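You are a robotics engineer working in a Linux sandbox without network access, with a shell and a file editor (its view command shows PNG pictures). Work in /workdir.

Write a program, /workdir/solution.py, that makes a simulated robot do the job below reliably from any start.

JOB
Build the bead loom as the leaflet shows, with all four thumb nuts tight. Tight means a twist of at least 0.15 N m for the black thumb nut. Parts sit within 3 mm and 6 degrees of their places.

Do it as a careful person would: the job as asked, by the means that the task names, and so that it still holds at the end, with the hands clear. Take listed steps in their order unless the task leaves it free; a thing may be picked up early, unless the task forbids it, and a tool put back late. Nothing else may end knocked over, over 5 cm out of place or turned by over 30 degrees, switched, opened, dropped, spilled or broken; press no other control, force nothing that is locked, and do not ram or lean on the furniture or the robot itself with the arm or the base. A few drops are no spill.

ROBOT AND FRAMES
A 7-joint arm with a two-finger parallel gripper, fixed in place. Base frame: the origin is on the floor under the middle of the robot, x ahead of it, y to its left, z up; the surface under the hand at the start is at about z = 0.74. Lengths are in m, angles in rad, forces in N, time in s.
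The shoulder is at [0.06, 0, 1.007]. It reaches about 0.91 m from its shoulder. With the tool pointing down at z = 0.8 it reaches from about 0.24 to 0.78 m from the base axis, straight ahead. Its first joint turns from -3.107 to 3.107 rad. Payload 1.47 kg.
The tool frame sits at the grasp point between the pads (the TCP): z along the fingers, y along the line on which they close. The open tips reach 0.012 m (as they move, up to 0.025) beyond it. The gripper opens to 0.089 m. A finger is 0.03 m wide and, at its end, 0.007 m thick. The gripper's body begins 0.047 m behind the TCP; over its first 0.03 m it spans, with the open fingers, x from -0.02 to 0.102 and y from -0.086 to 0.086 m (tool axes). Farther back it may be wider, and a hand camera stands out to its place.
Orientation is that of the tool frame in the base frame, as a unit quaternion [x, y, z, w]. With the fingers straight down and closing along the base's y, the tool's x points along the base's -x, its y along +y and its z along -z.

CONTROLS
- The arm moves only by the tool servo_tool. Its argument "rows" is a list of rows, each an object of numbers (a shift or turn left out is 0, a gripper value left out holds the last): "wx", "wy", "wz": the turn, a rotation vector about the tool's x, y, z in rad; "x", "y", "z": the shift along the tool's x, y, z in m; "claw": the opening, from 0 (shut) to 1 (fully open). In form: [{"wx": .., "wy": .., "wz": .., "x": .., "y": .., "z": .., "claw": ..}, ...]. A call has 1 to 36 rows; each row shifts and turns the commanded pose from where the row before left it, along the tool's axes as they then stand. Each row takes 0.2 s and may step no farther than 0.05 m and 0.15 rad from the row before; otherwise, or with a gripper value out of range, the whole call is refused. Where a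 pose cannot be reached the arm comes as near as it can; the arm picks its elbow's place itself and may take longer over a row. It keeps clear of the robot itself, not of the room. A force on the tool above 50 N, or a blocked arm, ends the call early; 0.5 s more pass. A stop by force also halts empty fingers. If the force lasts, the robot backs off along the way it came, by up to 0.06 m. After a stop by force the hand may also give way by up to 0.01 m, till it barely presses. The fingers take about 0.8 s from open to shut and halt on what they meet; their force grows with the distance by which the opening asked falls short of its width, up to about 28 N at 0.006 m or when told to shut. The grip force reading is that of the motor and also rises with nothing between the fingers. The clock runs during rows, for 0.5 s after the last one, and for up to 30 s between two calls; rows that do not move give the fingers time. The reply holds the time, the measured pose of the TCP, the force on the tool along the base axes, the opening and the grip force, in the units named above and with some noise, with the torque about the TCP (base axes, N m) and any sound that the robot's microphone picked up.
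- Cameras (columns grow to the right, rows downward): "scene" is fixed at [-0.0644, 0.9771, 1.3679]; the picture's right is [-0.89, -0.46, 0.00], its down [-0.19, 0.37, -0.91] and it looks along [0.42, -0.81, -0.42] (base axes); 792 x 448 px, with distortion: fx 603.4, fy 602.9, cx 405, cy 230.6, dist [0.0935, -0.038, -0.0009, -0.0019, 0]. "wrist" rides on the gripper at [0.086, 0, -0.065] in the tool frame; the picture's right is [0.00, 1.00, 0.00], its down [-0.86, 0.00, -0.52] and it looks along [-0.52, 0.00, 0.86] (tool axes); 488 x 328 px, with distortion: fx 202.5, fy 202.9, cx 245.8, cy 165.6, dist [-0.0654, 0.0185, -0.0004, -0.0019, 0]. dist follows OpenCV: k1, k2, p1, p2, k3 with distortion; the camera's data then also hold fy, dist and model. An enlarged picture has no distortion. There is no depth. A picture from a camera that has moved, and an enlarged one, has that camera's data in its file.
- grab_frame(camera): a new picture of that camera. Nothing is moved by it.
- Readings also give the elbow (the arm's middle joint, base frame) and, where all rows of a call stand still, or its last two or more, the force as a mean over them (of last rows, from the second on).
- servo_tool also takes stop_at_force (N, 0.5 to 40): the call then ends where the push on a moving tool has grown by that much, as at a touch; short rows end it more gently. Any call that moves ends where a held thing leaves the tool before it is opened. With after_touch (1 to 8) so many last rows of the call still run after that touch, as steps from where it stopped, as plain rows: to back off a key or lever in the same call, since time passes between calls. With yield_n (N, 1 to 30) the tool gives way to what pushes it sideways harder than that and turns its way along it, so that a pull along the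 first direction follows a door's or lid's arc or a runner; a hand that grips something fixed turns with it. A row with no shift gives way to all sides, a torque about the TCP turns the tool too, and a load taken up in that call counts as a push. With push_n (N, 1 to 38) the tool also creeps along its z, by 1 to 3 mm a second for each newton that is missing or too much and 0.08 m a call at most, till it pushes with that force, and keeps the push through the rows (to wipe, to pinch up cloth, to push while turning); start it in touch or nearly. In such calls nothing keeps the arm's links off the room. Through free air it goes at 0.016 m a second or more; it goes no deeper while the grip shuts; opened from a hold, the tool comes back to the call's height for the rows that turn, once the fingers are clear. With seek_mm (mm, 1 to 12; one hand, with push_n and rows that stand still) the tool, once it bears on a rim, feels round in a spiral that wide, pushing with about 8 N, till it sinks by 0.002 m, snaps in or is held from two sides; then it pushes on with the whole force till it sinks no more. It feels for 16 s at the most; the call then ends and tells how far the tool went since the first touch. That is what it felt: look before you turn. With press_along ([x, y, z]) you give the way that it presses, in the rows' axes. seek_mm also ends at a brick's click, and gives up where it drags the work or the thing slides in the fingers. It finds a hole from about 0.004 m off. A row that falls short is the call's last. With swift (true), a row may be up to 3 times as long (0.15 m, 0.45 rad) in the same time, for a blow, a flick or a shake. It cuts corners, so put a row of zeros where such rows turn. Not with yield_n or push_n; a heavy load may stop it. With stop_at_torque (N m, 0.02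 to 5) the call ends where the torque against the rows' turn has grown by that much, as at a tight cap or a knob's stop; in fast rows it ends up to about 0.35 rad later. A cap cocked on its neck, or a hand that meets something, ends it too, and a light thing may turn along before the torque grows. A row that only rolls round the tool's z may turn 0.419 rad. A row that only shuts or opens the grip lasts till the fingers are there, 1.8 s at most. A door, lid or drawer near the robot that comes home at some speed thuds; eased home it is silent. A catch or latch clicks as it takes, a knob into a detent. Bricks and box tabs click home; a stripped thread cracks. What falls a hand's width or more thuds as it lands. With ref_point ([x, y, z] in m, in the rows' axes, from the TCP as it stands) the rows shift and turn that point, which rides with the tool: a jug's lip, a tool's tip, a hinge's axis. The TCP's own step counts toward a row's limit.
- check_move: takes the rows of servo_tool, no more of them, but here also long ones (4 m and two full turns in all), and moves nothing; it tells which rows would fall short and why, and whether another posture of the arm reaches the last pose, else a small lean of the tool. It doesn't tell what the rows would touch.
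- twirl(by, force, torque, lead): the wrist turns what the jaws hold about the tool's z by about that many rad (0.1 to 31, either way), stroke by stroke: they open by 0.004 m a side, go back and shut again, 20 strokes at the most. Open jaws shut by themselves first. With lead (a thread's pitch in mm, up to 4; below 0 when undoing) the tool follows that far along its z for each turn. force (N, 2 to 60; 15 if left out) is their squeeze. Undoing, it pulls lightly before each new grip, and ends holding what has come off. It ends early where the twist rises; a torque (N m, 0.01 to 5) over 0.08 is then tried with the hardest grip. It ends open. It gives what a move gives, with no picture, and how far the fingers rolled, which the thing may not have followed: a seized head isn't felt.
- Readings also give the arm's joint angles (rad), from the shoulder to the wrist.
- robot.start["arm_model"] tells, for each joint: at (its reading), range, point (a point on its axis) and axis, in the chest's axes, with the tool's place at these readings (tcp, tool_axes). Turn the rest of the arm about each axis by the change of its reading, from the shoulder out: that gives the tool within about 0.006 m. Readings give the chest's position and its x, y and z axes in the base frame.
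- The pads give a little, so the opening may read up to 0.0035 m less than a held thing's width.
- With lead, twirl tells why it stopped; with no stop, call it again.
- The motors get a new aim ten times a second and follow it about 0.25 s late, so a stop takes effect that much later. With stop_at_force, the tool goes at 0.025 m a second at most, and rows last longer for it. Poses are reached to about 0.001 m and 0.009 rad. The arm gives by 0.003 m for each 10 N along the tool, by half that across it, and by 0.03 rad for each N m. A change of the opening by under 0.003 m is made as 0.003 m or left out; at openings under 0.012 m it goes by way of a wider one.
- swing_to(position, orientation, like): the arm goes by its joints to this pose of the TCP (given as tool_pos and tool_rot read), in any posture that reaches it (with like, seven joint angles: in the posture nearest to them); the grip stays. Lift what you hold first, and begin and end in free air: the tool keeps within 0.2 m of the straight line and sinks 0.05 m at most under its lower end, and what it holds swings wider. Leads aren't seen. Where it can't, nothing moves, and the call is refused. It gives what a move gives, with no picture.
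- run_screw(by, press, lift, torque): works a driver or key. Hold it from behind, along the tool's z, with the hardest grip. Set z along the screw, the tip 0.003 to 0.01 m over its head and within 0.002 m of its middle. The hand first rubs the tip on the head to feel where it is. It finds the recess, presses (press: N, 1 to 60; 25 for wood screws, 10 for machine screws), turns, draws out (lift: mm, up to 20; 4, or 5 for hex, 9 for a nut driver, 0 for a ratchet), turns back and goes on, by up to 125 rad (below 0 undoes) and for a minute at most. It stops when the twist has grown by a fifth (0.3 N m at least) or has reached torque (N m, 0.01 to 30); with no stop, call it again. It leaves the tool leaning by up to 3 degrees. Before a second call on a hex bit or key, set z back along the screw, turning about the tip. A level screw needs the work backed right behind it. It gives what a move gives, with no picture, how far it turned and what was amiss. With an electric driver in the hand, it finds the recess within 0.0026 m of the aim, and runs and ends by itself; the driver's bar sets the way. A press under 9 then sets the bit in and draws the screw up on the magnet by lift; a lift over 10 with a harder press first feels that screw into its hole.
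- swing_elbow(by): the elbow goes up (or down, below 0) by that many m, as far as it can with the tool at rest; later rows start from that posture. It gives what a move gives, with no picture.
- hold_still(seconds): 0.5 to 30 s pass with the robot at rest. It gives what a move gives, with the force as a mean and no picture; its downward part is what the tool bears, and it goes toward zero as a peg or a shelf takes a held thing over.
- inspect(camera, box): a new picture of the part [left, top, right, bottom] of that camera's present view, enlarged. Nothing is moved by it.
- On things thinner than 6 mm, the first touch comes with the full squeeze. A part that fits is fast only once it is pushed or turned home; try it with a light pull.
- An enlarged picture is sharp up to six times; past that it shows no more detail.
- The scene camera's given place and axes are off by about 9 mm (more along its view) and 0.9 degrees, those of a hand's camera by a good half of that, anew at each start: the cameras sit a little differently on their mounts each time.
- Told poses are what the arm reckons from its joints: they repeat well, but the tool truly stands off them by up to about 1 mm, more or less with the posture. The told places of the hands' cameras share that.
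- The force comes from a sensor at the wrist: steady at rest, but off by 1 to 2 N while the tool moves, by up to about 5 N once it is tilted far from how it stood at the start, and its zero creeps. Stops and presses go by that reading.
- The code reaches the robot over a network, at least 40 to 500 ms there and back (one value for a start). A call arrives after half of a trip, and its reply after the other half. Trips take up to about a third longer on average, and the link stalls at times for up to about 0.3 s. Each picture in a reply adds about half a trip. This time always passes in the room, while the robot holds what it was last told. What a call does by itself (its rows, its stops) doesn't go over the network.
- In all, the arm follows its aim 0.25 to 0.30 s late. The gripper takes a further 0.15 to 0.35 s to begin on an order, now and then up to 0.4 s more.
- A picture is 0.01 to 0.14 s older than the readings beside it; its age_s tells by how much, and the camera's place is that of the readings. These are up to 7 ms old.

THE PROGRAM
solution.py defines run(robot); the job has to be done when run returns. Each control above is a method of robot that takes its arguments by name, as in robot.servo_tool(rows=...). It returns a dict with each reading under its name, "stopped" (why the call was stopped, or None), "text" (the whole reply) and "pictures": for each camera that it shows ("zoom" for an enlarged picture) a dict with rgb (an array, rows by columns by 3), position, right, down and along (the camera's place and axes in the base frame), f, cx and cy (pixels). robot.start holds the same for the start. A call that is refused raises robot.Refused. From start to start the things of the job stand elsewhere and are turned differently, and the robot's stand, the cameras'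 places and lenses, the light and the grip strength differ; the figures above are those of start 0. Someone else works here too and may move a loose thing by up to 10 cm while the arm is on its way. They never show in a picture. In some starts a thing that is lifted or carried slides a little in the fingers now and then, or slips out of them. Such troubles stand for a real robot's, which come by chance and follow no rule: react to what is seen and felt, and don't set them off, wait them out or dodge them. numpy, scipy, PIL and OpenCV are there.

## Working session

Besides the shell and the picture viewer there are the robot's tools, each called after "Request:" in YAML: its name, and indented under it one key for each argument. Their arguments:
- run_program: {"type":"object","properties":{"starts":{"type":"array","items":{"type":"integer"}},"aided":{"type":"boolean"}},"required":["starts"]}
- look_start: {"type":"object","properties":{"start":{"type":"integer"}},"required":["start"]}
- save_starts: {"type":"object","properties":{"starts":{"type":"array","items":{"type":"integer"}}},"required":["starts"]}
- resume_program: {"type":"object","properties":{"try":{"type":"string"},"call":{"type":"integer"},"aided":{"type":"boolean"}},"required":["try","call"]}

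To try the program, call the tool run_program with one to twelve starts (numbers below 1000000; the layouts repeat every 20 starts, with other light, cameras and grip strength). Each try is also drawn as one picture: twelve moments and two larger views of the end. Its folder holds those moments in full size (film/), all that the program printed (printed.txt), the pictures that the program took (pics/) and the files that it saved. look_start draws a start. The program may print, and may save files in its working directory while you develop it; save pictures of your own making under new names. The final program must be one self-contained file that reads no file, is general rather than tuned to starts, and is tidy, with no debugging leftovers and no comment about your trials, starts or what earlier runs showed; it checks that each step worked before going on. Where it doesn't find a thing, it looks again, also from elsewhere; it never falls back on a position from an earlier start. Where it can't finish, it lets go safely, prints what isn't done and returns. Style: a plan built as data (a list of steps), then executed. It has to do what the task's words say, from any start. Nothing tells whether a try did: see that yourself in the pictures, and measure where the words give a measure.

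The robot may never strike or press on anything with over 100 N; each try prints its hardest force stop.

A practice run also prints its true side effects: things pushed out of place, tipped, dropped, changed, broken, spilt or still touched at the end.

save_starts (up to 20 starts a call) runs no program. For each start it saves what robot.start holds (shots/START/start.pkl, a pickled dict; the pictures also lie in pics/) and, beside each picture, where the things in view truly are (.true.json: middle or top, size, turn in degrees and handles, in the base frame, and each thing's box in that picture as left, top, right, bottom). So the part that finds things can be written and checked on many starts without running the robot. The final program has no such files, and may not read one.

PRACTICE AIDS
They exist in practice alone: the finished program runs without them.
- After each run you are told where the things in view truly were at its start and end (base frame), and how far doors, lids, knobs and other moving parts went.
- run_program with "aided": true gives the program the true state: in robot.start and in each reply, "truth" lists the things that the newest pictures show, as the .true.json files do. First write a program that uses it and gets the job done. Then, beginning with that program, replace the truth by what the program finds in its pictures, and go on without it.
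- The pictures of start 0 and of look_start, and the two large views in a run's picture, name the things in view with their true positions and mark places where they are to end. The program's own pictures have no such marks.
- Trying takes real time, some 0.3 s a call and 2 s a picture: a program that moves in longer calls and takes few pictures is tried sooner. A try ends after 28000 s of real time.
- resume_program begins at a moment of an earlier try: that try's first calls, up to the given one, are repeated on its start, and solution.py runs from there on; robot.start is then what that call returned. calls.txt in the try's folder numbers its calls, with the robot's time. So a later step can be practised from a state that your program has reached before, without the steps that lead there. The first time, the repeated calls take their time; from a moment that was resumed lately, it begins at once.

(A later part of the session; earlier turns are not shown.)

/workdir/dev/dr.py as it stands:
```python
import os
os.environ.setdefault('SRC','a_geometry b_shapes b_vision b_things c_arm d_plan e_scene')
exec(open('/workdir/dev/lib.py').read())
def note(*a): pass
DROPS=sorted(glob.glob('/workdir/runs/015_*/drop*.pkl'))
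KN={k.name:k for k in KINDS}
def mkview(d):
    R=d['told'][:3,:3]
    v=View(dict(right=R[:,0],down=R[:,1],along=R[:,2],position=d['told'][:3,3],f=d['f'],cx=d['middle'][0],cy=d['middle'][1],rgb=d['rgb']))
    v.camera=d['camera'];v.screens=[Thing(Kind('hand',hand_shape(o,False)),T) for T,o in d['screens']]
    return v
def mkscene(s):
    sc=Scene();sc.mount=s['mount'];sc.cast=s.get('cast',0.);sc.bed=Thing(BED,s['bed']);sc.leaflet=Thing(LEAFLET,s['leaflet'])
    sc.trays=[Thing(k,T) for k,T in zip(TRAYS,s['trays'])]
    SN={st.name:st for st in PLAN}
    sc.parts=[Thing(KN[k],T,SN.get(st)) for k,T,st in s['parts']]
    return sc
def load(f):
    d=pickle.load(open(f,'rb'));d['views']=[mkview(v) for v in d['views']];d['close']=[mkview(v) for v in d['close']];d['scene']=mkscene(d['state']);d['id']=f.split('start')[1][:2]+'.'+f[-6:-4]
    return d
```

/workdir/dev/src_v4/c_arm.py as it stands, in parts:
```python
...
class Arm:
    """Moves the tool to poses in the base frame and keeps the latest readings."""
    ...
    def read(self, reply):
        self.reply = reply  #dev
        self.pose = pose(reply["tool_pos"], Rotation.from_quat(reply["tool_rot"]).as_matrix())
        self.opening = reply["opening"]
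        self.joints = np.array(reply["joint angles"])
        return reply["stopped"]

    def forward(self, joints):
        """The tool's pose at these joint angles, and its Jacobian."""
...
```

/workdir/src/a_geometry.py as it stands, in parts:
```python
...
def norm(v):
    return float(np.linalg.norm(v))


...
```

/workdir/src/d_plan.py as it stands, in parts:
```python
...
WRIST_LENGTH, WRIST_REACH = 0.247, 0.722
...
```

View /workdir/pics/c.png

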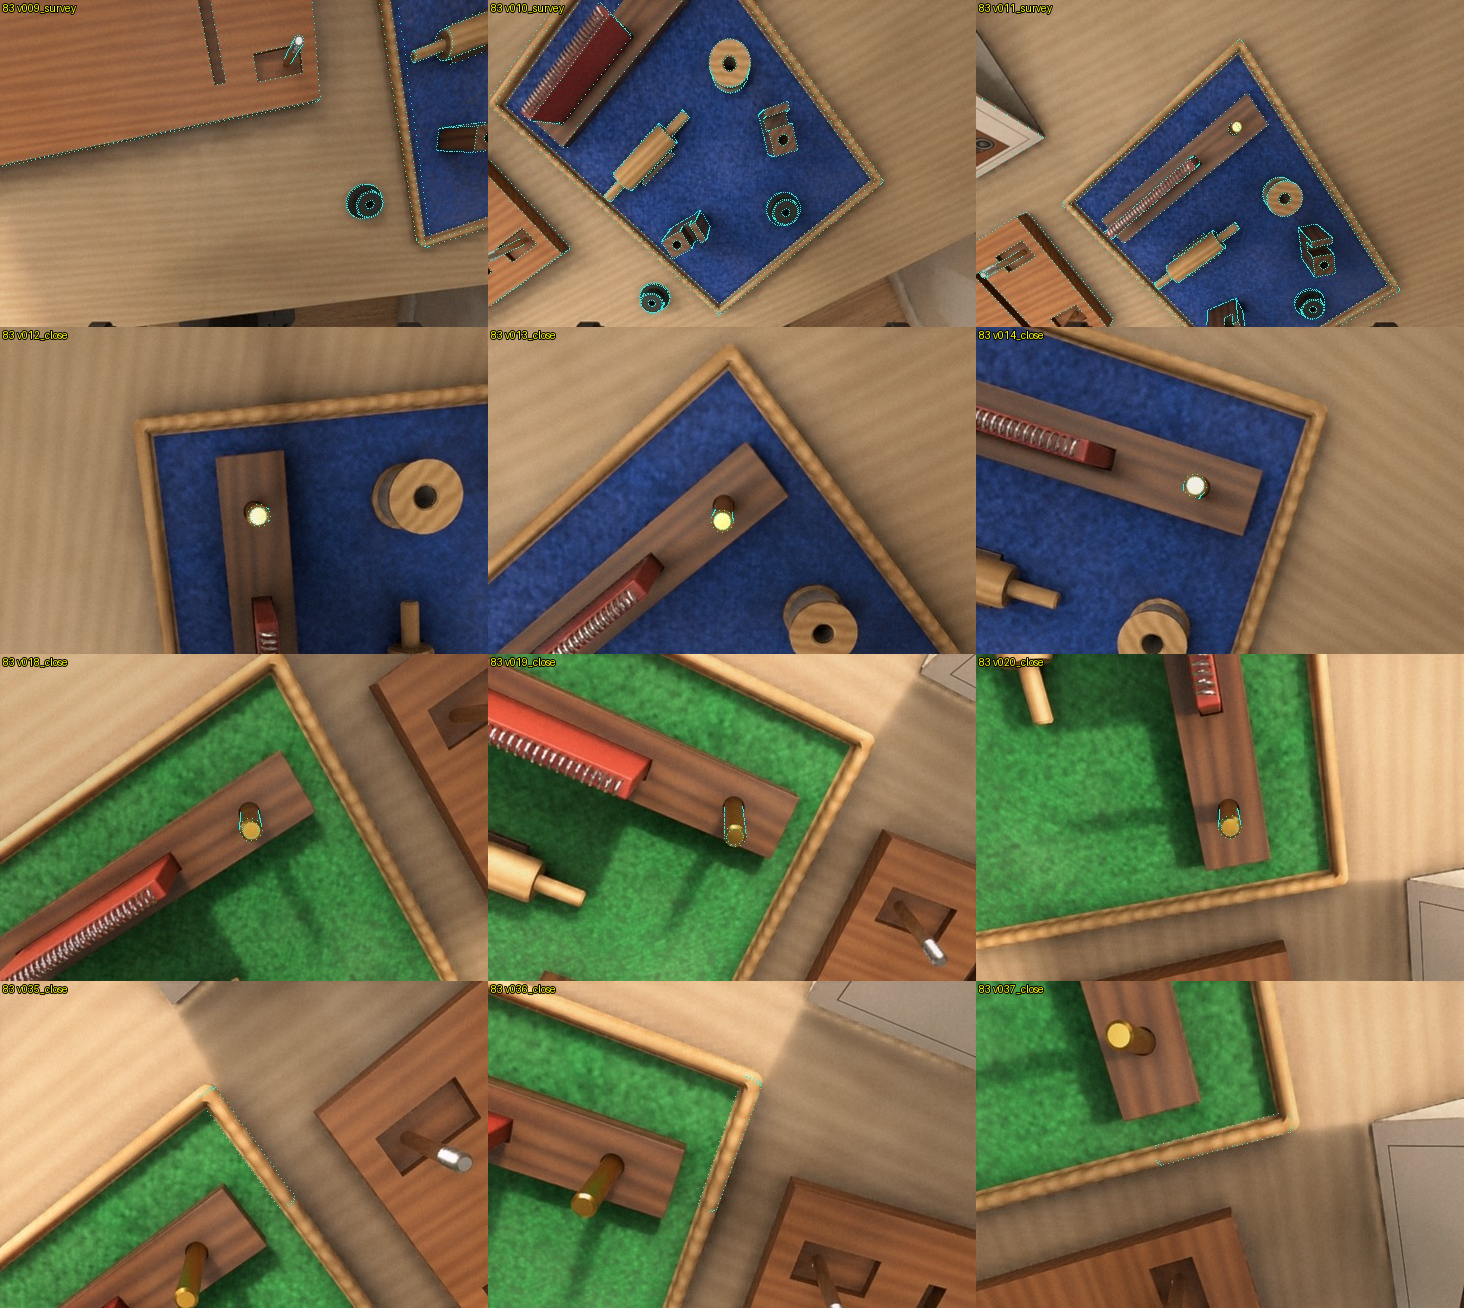

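```bash
cd /workdir; cat dev/p1.py | head -30; cat > /tmp/r.py <<'E'
exec(open('/workdir/dev/dr.py').read())
class R: start=pickle.load(open(sorted(glob.glob('/workdir/shots/*/start.pkl'))[0],'rb'))
a=Arm(R)
print(a.model['range'].T)
for e in (0,.2,.3,.4,.44,.5,.55,.6,.64,.7):
    T,_=a.forward(np.array([.7,1.27,0,e,0,2.0,0]));w=T[:3,3]-WRIST_LENGTH*T[:3,2]-a.shoulder
    print(e,round(norm(w),4))
E
python /tmp/r.py; grep -h "fell short" runs/01[3-7]*/log.txt | grep STOP | cut -c1-150
```

```text
# planner test on the dropped poses: python dev/p1.py [kind prefixes / ids]
import os
os.environ['SRC']='a_geometry b_shapes b_vision b_things c_arm d_plan e_scene f_work g_job'
exec(open('/workdir/dev/dr.py').read())
def show(*a): pass
from multiprocessing import Pool
class R:
    class Refused(Exception): pass
    def __init__(s,k): s.start=pickle.load(open(f'/workdir/shots/{k}/start.pkl','rb'))
FOUND=pickle.load(open('/workdir/dev/dropfound.pkl','rb'))
ONLY=sys.argv[1:]
def setup(f):
    d=pickle.load(open(f,'rb'));i=f.split('start')[1][:2]+'.'+f[-6:-4]
    if i not in FOUND: return None
    j=Job(R(int(i[:2])%20));j.scene=sc=mkscene(d['state']);step=PLAN[int(i[3:])]
    sc.parts=[p for p in sc.parts if p.step or PLAN.index(next(s for s in PLAN if s.kind is p.kind))>=PLAN.index(next(s for s in PLAN if s.kind is step.kind))]
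    part=Thing(KN[d['kind']],FOUND[i]);sc.parts.append(part)
    return i,j,step,part
def one(f):
    s=setup(f)
    if not s: return
    i,j,step,part=s;sc=j.scene
    if ONLY and i not in ONLY and part.kind.name[:3] not in ONLY: return
    t=time.time();out=[]
    where='z%.0f'%((sc.on_floor(part.middle)[2]-.74)/MM)+('' if sc.rests_level(part) else ' lean')
    for n in range(6):
        m,final=j.planner.advance(part,sc.seat(step),sc)
        r=part.kind.rest_of(part.pose)
        if m is None:
            e=j.planner.tug(part,sc.things(part))
[[-3.054 -2.025 -3.054 -0.052 -3.054 -1.658 -3.054]
 [ 3.054  2.059  3.054  3.159  3.054  3.107  3.054]]
0 0.7048
0.2 0.7113
0.3 0.712
0.4 0.7109
0.44 0.71
0.5 0.7081
0.55 0.7061
0.6 0.7036
0.64 0.7013
0.7 0.6974
  STOP the arm fell short [0.28 0.38 0.97] [ 1.12  1.13 -0.05  0.5  -0.11  2.66 -0.17] 0.036 [0.6, 1.3, 0.5]
  STOP the arm fell short [0.28 0.38 0.97] [ 1.07  1.16  0.14  0.45 -0.21  2.69 -0.09] 0.036 [0.2, 0.7, 0.4]
  STOP the arm fell short [0.28 0.38 0.97] [0.95 1.18 0.15 0.42 0.06 2.7  0.23] 0.036 [0.1, 1.4, 0.6]
  STOP the arm fell short [0.28 0.38 0.97] [ 1.07  1.12  0.13  0.52 -0.2   2.66 -0.09] 0.036 [0.4, 1.0, 1.0]
  STOP the arm fell short [0.28 0.38 0.97] [ 1.13  1.18 -0.1   0.41 -0.09  2.71 -0.19] 0.036 [0.6, 1.1, 0.9]
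  STOP the arm fell short [0.28 0.38 0.97] [ 1.09  1.19  0.09  0.4  -0.19  2.72 -0.12] 0.036 [1.0, 1.2, 0.7]
  STOP the arm fell short [0.28 0.38 0.97] [ 1.08  1.16  0.09  0.46 -0.19  2.69 -0.1 ] 0.036 [0.1, 1.4, 1.0]
  STOP the arm fell short [0.28 0.38 0.97] [ 1.14  1.17 -0.14  0.43 -0.06  2.7  -0.2 ] 0.036 [0.8, 1.2, 0.8]
  STOP the arm fell short [0.28 0.38 0.97] [ 1.06  1.13  0.15  0.51 -0.21  2.67 -0.06] 0.036 [0.4, 1.1, 0.4]
  STOP the arm fell short [0.65 0.29 0.89] [ 0.46  1.16  0.02  0.44 -0.03  1.76 -0.01] 0.036 [-0.2, 0.1, -0.4]
  STOP the arm fell short [0.65 0.29 0.89] [ 0.45  1.18  0.02  0.39 -0.01  1.77 -0.02] 0.036 [-0.1, -0.1, -0.2]
  STOP the arm fell short [0.65 0.29 0.89] [ 0.45  1.16  0.02  0.43 -0.02  1.75 -0.01] 0.036 [-0.2, 0.2, -0.1]
  STOP the arm fell short [0.65 0.29 0.89] [ 0.46  1.14  0.    0.47  0.    1.73 -0.  ] 0.036 [-0.1, 0.1, -0.1]
  STOP the arm fell short [0.65 0.29 0.89] [ 0.46  1.19 -0.01  0.37  0.01  1.78 -0.03] 0.036 [0.3, 0.1, -0.8]
  STOP the arm fell short [0.65 0.29 0.89] [ 0.46  1.19 -0.01  0.38  0.01  1.78 -0.03] 0.036 [0.3, -0.1, -0.1]
  STOP the arm fell short [0.65 0.29 0.89] [ 0.47  1.13 -0.03  0.5   0.03  1.71 -0.03] 0.036 [-0.2, -0.3, -0.6]
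  STOP the arm fell short [0.65 0.29 0.89] [ 0.45  1.2   0.04  0.35 -0.04  1.79 -0.02] 0.036 [0.2, 0.0, 0.0]
  STOP the arm fell short [0.65 0.29 0.89] [ 0.46  1.12 -0.01  0.51  0.01  1.72 -0.03] 0.036 [0.2, -0.1, -0.4]
  STOP the arm fell short [0.32 0.51 0.93] [ 1.11  1.13 -0.04  0.39  0.04  2.15  0.01] 0.036 [0.0, 0.3, -0.6]
  STOP the arm fell short [0.32 0.5  0.93] [ 1.08  1.14  0.07  0.37 -0.05  2.17  0.04] 0.036 [0.6, 0.4, -0.3]
  STOP the arm fell short [0.31 0.5  0.93] [ 1.08  1.12  0.1   0.41 -0.07  2.15  0.08] 0.036 [0.1, 0.6, -0.5]
  STOP the arm fell short [0.32 0.51 0.93] [ 1.11  1.08 -0.03  0.48  0.03  2.11  0.07] 0.036 [0.5, 0.5, -0.6]
  STOP the arm fell short [0.32 0.5  0.93] [ 1.08  1.13  0.09  0.38 -0.07  2.16  0.11] 0.036 [0.4, 0.4, -0.5]
  STOP the arm fell short [0.31 0.5  0.93] [ 1.11  1.12 -0.04  0.41  0.03  2.15  0.05] 0.036 [0.3, 0.4, -0.5]
  STOP the arm fell short [0.31 0.5  0.93] [ 1.07  1.09  0.11  0.46 -0.08  2.13  0.09] 0.036 [0.4, 0.4, -0.3]
  STOP the arm fell short [0.31 0.5  0.93] [ 1.11  1.11 -0.02  0.42  0.02  2.14  0.06] 0.036 [0.4, 0.1, -0.3]
  STOP the arm fell short [0.31 0.5  0.93] [ 1.09  1.15  0.08  0.36 -0.06  2.17  0.09] 0.036 [0.1, 0.5, -0.5]
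  STOP the arm fell short [0.35 0.34 0.85] [ 0.03  1.43  1.68  1.79  1.73 -1.65 -3.06] 0.034 [0.2, 0.5, -0.5]
  STOP the arm fell short [0.35 0.34 0.85] [ 0.03  1.42  1.68  1.79  1.73 -1.65 -3.06] 0.089 [-0.2, 0.2, -0.5]
  STOP the arm fell short [0.35 0.34 0.85] [ 0.05  1.41  1.68  1.78  1.74 -1.66 -3.06] 0.089 [-0.2, 0.4, -0.4]
  STOP the arm fell short [0.35 0.34 0.85] [ 0.05  1.41  1.68  1.79  1.74 -1.66 -3.06] 0.089 [0.0, 0.4, -0.1]
  STOP the arm fell short [0.35 0.34 0.86] [ 0.05  1.41  1.68  1.79  1.75 -1.66 -3.05] 0.089 [-0.3, 0.1, -0.4]
  STOP the arm fell short [0.35 0.34 0.86] [ 0.05  1.4   1.68  1.79  1.74 -1.67 -3.06] 0.089 [0.0, 0.3, -0.4]
  STOP the arm fell short [0.35 0.34 0.86] [ 0.05  1.38  1.68  1.8   1.76 -1.65 -3.06] 0.089 [-0.1, 0.3, -0.2]
  STOP the arm fell short [0.34 0.34 0.86] [ 0.05  1.37  1.68  1.8   1.76 -1.66 -3.05] 0.089 [0.0, 0.1, -0.2]
  STOP the arm fell short [0.34 0.34 0.86] [ 0.07  1.37  1.68  1.79  1.77 -1.66 -3.06] 0.089 [-0.1, 0.6, -0.1]
  STOP the arm fell short [0.34 0.29 1.05] [ 0.84  1.08 -0.06  0.48 -0.04  2.91 -0.08] 0.035 [2.0, -0.8, 0.3]
  STOP the arm fell short [0.34 0.29 1.05] [ 0.81  1.08  0.03  0.47 -0.05  2.93 -0.02] 0.035 [1.9, -0.7, -0.1]
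  STOP the arm fell short [0.34 0.29 1.05] [ 0.79  1.13  0.12  0.39 -0.07  2.96  0.04] 0.036 [1.7, -1.1, -0.3]
  STOP the arm fell short [0.34 0.29 1.05] [ 0.84  1.13 -0.07  0.38 -0.04  2.97 -0.11] 0.035 [2.0, -0.6, 0.1]
  STOP the arm fell short [0.34 0.29 1.05] [ 0.81  1.11  0.03  0.42 -0.06  2.95 -0.03] 0.036 [1.3, -0.5, -0.2]
  STOP the arm fell short [0.34 0.29 1.05] [ 0.79  1.1   0.11  0.43 -0.07  2.94  0.04] 0.036 [1.6, -0.4, 0.6]
  STOP the arm fell short [0.34 0.29 1.05] [ 0.77  1.07  0.14  0.51 -0.07  2.91  0.06] 0.036 [1.8, -0.7, 0.1]
  STOP the arm fell short [0.34 0.29 1.05] [ 0.79  1.13  0.15  0.39 -0.1   2.96  0.05] 0.036 [1.8, -0.6, -0.5]
  STOP the arm fell short [0.34 0.29 1.05] [ 0.84  1.12 -0.06  0.41 -0.04  2.96 -0.08] 0.036 [1.9, -0.6, -0.1]
  STOP the arm fell short [0.43 0.17 1.01] [0.26 1.27 0.38 0.41 0.14 2.97 0.5 ] 0.036 [0.0, -0.6, 0.2]
  STOP the arm fell short [0.43 0.17 1.01] [0.23 1.33 0.59 0.35 0.1  2.99 0.68] 0.036 [-0.5, 0.2, 0.6]
  STOP the arm fell short [0.43 0.17 1.01] [0.21 1.31 0.64 0.39 0.07 2.97 0.68] 0.036 [-0.1, 0.0, 0.2]
  STOP the arm fell short [0.43 0.17 1.  ] [0.33 1.24 0.13 0.42 0.18 2.95 0.31] 0.036 [0.1, -0.2, 0.1]
  STOP the arm fell short [0.43 0.17 1.01] [0.21 1.31 0.64 0.41 0.08 2.96 0.7 ] 0.036 [-0.4, 0.1, 0.2]
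  STOP the arm fell short [0.43 0.17 1.01] [0.21 1.32 0.66 0.38 0.07 2.97 0.71] 0.036 [-0.3, 0.1, 0.1]
  STOP the arm fell short [0.43 0.17 1.01] [0.2  1.34 0.72 0.36 0.09 2.98 0.78] 0.036 [-0.2, -0.1, 0.3]
  STOP the arm fell short [0.43 0.17 1.01] [0.2  1.31 0.67 0.42 0.09 2.95 0.73] 0.036 [-0.5, 0.2, 0.2]
  STOP the arm fell short [0.43 0.17 1.01] [0.21 1.33 0.67 0.37 0.1  2.97 0.74] 0.036 [-0.1, 0.1, -0.2]
  STOP the arm fell short [0.55 0.31 0.92] [ 0.56  1.15  0.1   0.37 -0.11  2.11 -0.03] 0.036 [0.0, 1.1, -0.7]
  STOP the arm fell short [0.55 0.31 0.92] [ 0.54  1.09  0.15  0.48 -0.14  2.05  0.  ] 0.036 [-0.1, 0.7, -0.1]
  STOP the arm fell short [0.55 0.31 0.92] [ 0.59  1.1  -0.05  0.46  0.02  2.06 -0.02] 0.036 [-0.2, 1.0, -1.1]
  STOP the arm fell short [0.55 0.32 0.92] [ 0.57  1.14  0.06  0.38 -0.08  2.1   0.  ] 0.036 [-0.3, 1.2, -1.2]
  STOP the arm fell short [0.55 0.31 0.92] [ 0.56  1.09  0.12  0.47 -0.12  2.06  0.03] 0.036 [-0.3, 1.1, -0.2]
  STOP the arm fell short [0.55 0.32 0.92] [ 0.57  1.13  0.1   0.42 -0.1   2.08  0.05] 0.036 [0.2, 1.1, -0.5]
  STOP the arm fell short [0.55 0.32 0.92] [ 0.55  1.09  0.14  0.48 -0.13  2.06  0.06] 0.036 [-0.2, 1.1, -0.7]
  STOP the arm fell short [0.55 0.32 0.92] [ 0.56  1.13  0.12  0.41 -0.12  2.09  0.07] 0.036 [0.0, 0.9, -0.5]
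  STOP the arm fell short [0.55 0.32 0.92] [ 0.56  1.14  0.14  0.39 -0.13  2.1   0.04] 0.036 [0.2, 1.1, -0.3]
  STOP the arm fell short [0.47 0.34 0.96] [ 0.85  1.09 -0.27  0.42 -0.03  2.3  -0.41] 0.036 [3.5, 0.2, -0.2]
  STOP the arm fell short [0.47 0.34 0.95] [ 0.68  1.07  0.13  0.46 -0.15  2.25 -0.05] 0.035 [3.7, 0.0, -0.1]
  STOP the arm fell short [0.47 0.34 0.95] [ 0.72  1.07 -0.01  0.45 -0.04  2.25 -0.09] 0.036 [3.3, 0.0, 0.5]
  STOP the arm fell short [0.47 0.34 0.95] [ 0.7   1.1   0.09  0.41 -0.12  2.27 -0.07] 0.036 [3.7, 0.2, 0.3]
  STOP the arm fell short [0.47 0.34 0.95] [ 0.72  1.06 -0.01  0.48 -0.04  2.24 -0.09] 0.036 [3.4, 0.2, 0.1]
  STOP the arm fell short [0.47 0.34 0.95] [ 0.69  1.13  0.12  0.36 -0.15  2.29 -0.08] 0.036 [3.9, 0.3, 0.5]
  STOP the arm fell short [0.47 0.34 0.95] [ 0.68  1.08  0.14  0.43 -0.16  2.27 -0.07] 0.036 [3.9, 0.2, 0.1]
  STOP the arm fell short [0.47 0.34 0.95] [ 0.72  1.1  -0.01  0.4  -0.04  2.27 -0.09] 0.036 [3.4, 0.1, 0.6]
  STOP the arm fell short [0.47 0.34 0.95] [ 0.67  1.04  0.16  0.5  -0.17  2.22 -0.05] 0.036 [3.6, -0.1, 0.5]
  STOP the arm fell short [0.32 0.47 0.92] [ 1.1   1.07 -0.12  0.54  0.09  2.19 -0.01] 0.036 [1.2, -0.4, 0.3]
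  STOP the arm fell short [0.32 0.47 0.92] [ 1.05  1.13  0.04  0.43 -0.02  2.25  0.04] 0.036 [1.3, -0.6, 0.4]
  STOP the arm fell short [0.32 0.47 0.93] [ 1.05  1.11  0.02  0.47 -0.    2.23  0.03] 0.036 [1.0, -0.6, 0.2]
  STOP the arm fell short [0.32 0.47 0.93] [ 1.02  1.11  0.17  0.47 -0.12  2.23  0.07] 0.036 [1.3, -0.6, 0.5]
  STOP the arm fell short [0.32 0.47 0.92] [1.05 1.06 0.02 0.55 0.   2.18 0.03] 0.036 [0.9, -0.3, 0.5]
  STOP the arm fell short [0.32 0.47 0.92] [ 1.02  1.1   0.15  0.48 -0.1   2.22  0.07] 0.036 [0.6, -0.8, 0.2]
  STOP the arm fell short [0.32 0.47 0.93] [1.05 1.1  0.01 0.48 0.01 2.22 0.02] 0.036 [1.0, -0.6, 0.2]
  STOP the arm fell short [0.32 0.47 0.92] [ 1.02  1.09  0.15  0.51 -0.1   2.21  0.06] 0.036 [0.6, -0.6, 0.3]
  STOP the arm fell short [0.32 0.47 0.93] [1.05 1.12 0.02 0.45 0.   2.24 0.02] 0.036 [0.3, 0.3, 0.5]
  STOP the arm fell short [ 0.56 -0.26  0.9 ] [-0.48  1.19  0.1   0.36 -0.11  2.15 -0.02] 0.036 [-0.7, -1.5, -1.6]
  STOP the arm fell short [ 0.56 -0.25  0.91] [-0.48  1.17  0.1   0.36 -0.1   2.18 -0.02] 0.036 [-0.8, -1.6, -1.2]
  STOP the arm fell short [ 0.56 -0.26  0.91] [-0.5   1.07  0.13  0.55 -0.12  2.09 -0.01] 0.036 [-0.9, -1.8, -1.1]
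  STOP the arm fell short [ 0.56 -0.26  0.92] [-0.45  1.16 -0.07  0.39  0.04  2.17 -0.07] 0.036 [-1.0, -1.4, -1.4]
  STOP the arm fell short [ 0.56 -0.26  0.91] [-0.47  1.15  0.03  0.39 -0.05  2.16 -0.05] 0.036 [-0.6, -1.7, -1.3]
  STOP the arm fell short [ 0.56 -0.26  0.91] [-0.48  1.18  0.1   0.35 -0.1   2.19 -0.04] 0.036 [-0.6, -1.5, -1.3]
  STOP the arm fell short [ 0.56 -0.26  0.92] [-0.48  1.15  0.11  0.4  -0.11  2.16 -0.04] 0.036 [-0.6, -1.8, -1.0]
  STOP the arm fell short [ 0.56 -0.26  0.92] [-0.45  1.13 -0.07  0.43  0.03  2.15 -0.07] 0.036 [-0.6, -1.9, -1.0]
  STOP the arm fell short [ 0.56 -0.26  0.91] [-0.47  1.17  0.04  0.36 -0.05  2.18 -0.04] 0.036 [-0.7, -1.8, -0.8]
  STOP the arm fell short [0.43 0.05 1.06] [ 2.96 -1.81 -0.91  0.83  0.25  2.89  2.06] 0.089 [-0.8, 0.8, -0.2]
  STOP the arm fell short [0.43 0.05 1.06] [ 2.96 -1.81 -0.91  0.83  0.25  2.89  2.06] 0.089 [-0.8, 0.7, -0.2]
  STOP the arm fell short [0.43 0.05 1.06] [ 2.96 -1.81 -0.91  0.83  0.25  2.89  2.06] 0.089 [-0.7, 0.8, -0.3]
  STOP the arm fell short [0.43 0.05 1.06] [ 2.96 -1.81 -0.91  0.83  0.25  2.89  2.06] 0.089 [-0.8, 0.7, -0.4]
  STOP the arm fell short [0.43 0.05 1.06] [ 2.96 -1.81 -0.91  0.83  0.25  2.89  2.06] 0.089 [-0.7, 0.8, -0.2]
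  STOP the arm fell short [0.56 0.44 0.84] [ 0.79  0.57 -0.06  1.78  0.02  0.4   0.04] 0.008 [5.9, 6.2, 13.6]
  STOP the arm fell short [0.55 0.44 0.87] [ 0.79  0.51 -0.07  1.77  0.01  0.51  0.05] 0.008 [0.6, -0.3, 0.0]
  STOP the arm fell short [0.5  0.36 0.9 ] [ 0.4   1.26  0.1   0.42 -2.56 -1.55  1.86] 0.008 [0.1, 0.1, -0.3]
138   STOP the arm fell short [0.51 0.36 0.82] [ 0.7   1.27  0.03  0.44 -0.11  2.01 -0.15] 0.008 [1.3, 1.4, 0.5]
138   STOP the arm fell short [0.51 0.35 0.85] [ 0.7   1.26  0.01  0.4  -0.1   2.06 -0.16] 0.008 [0.2, 0.6, 1.8]
138   STOP the arm fell short [0.51 0.35 0.86] [ 0.73  1.19 -0.08  0.48 -0.02  2.04 -0.18] 0.008 [0.5, 0.7, 1.9]
138   STOP the arm fell short [0.51 0.35 0.88] [ 0.72  1.19 -0.08  0.43 -0.02  2.09 -0.19] 0.008 [0.0, 0.6, 1.6]
```

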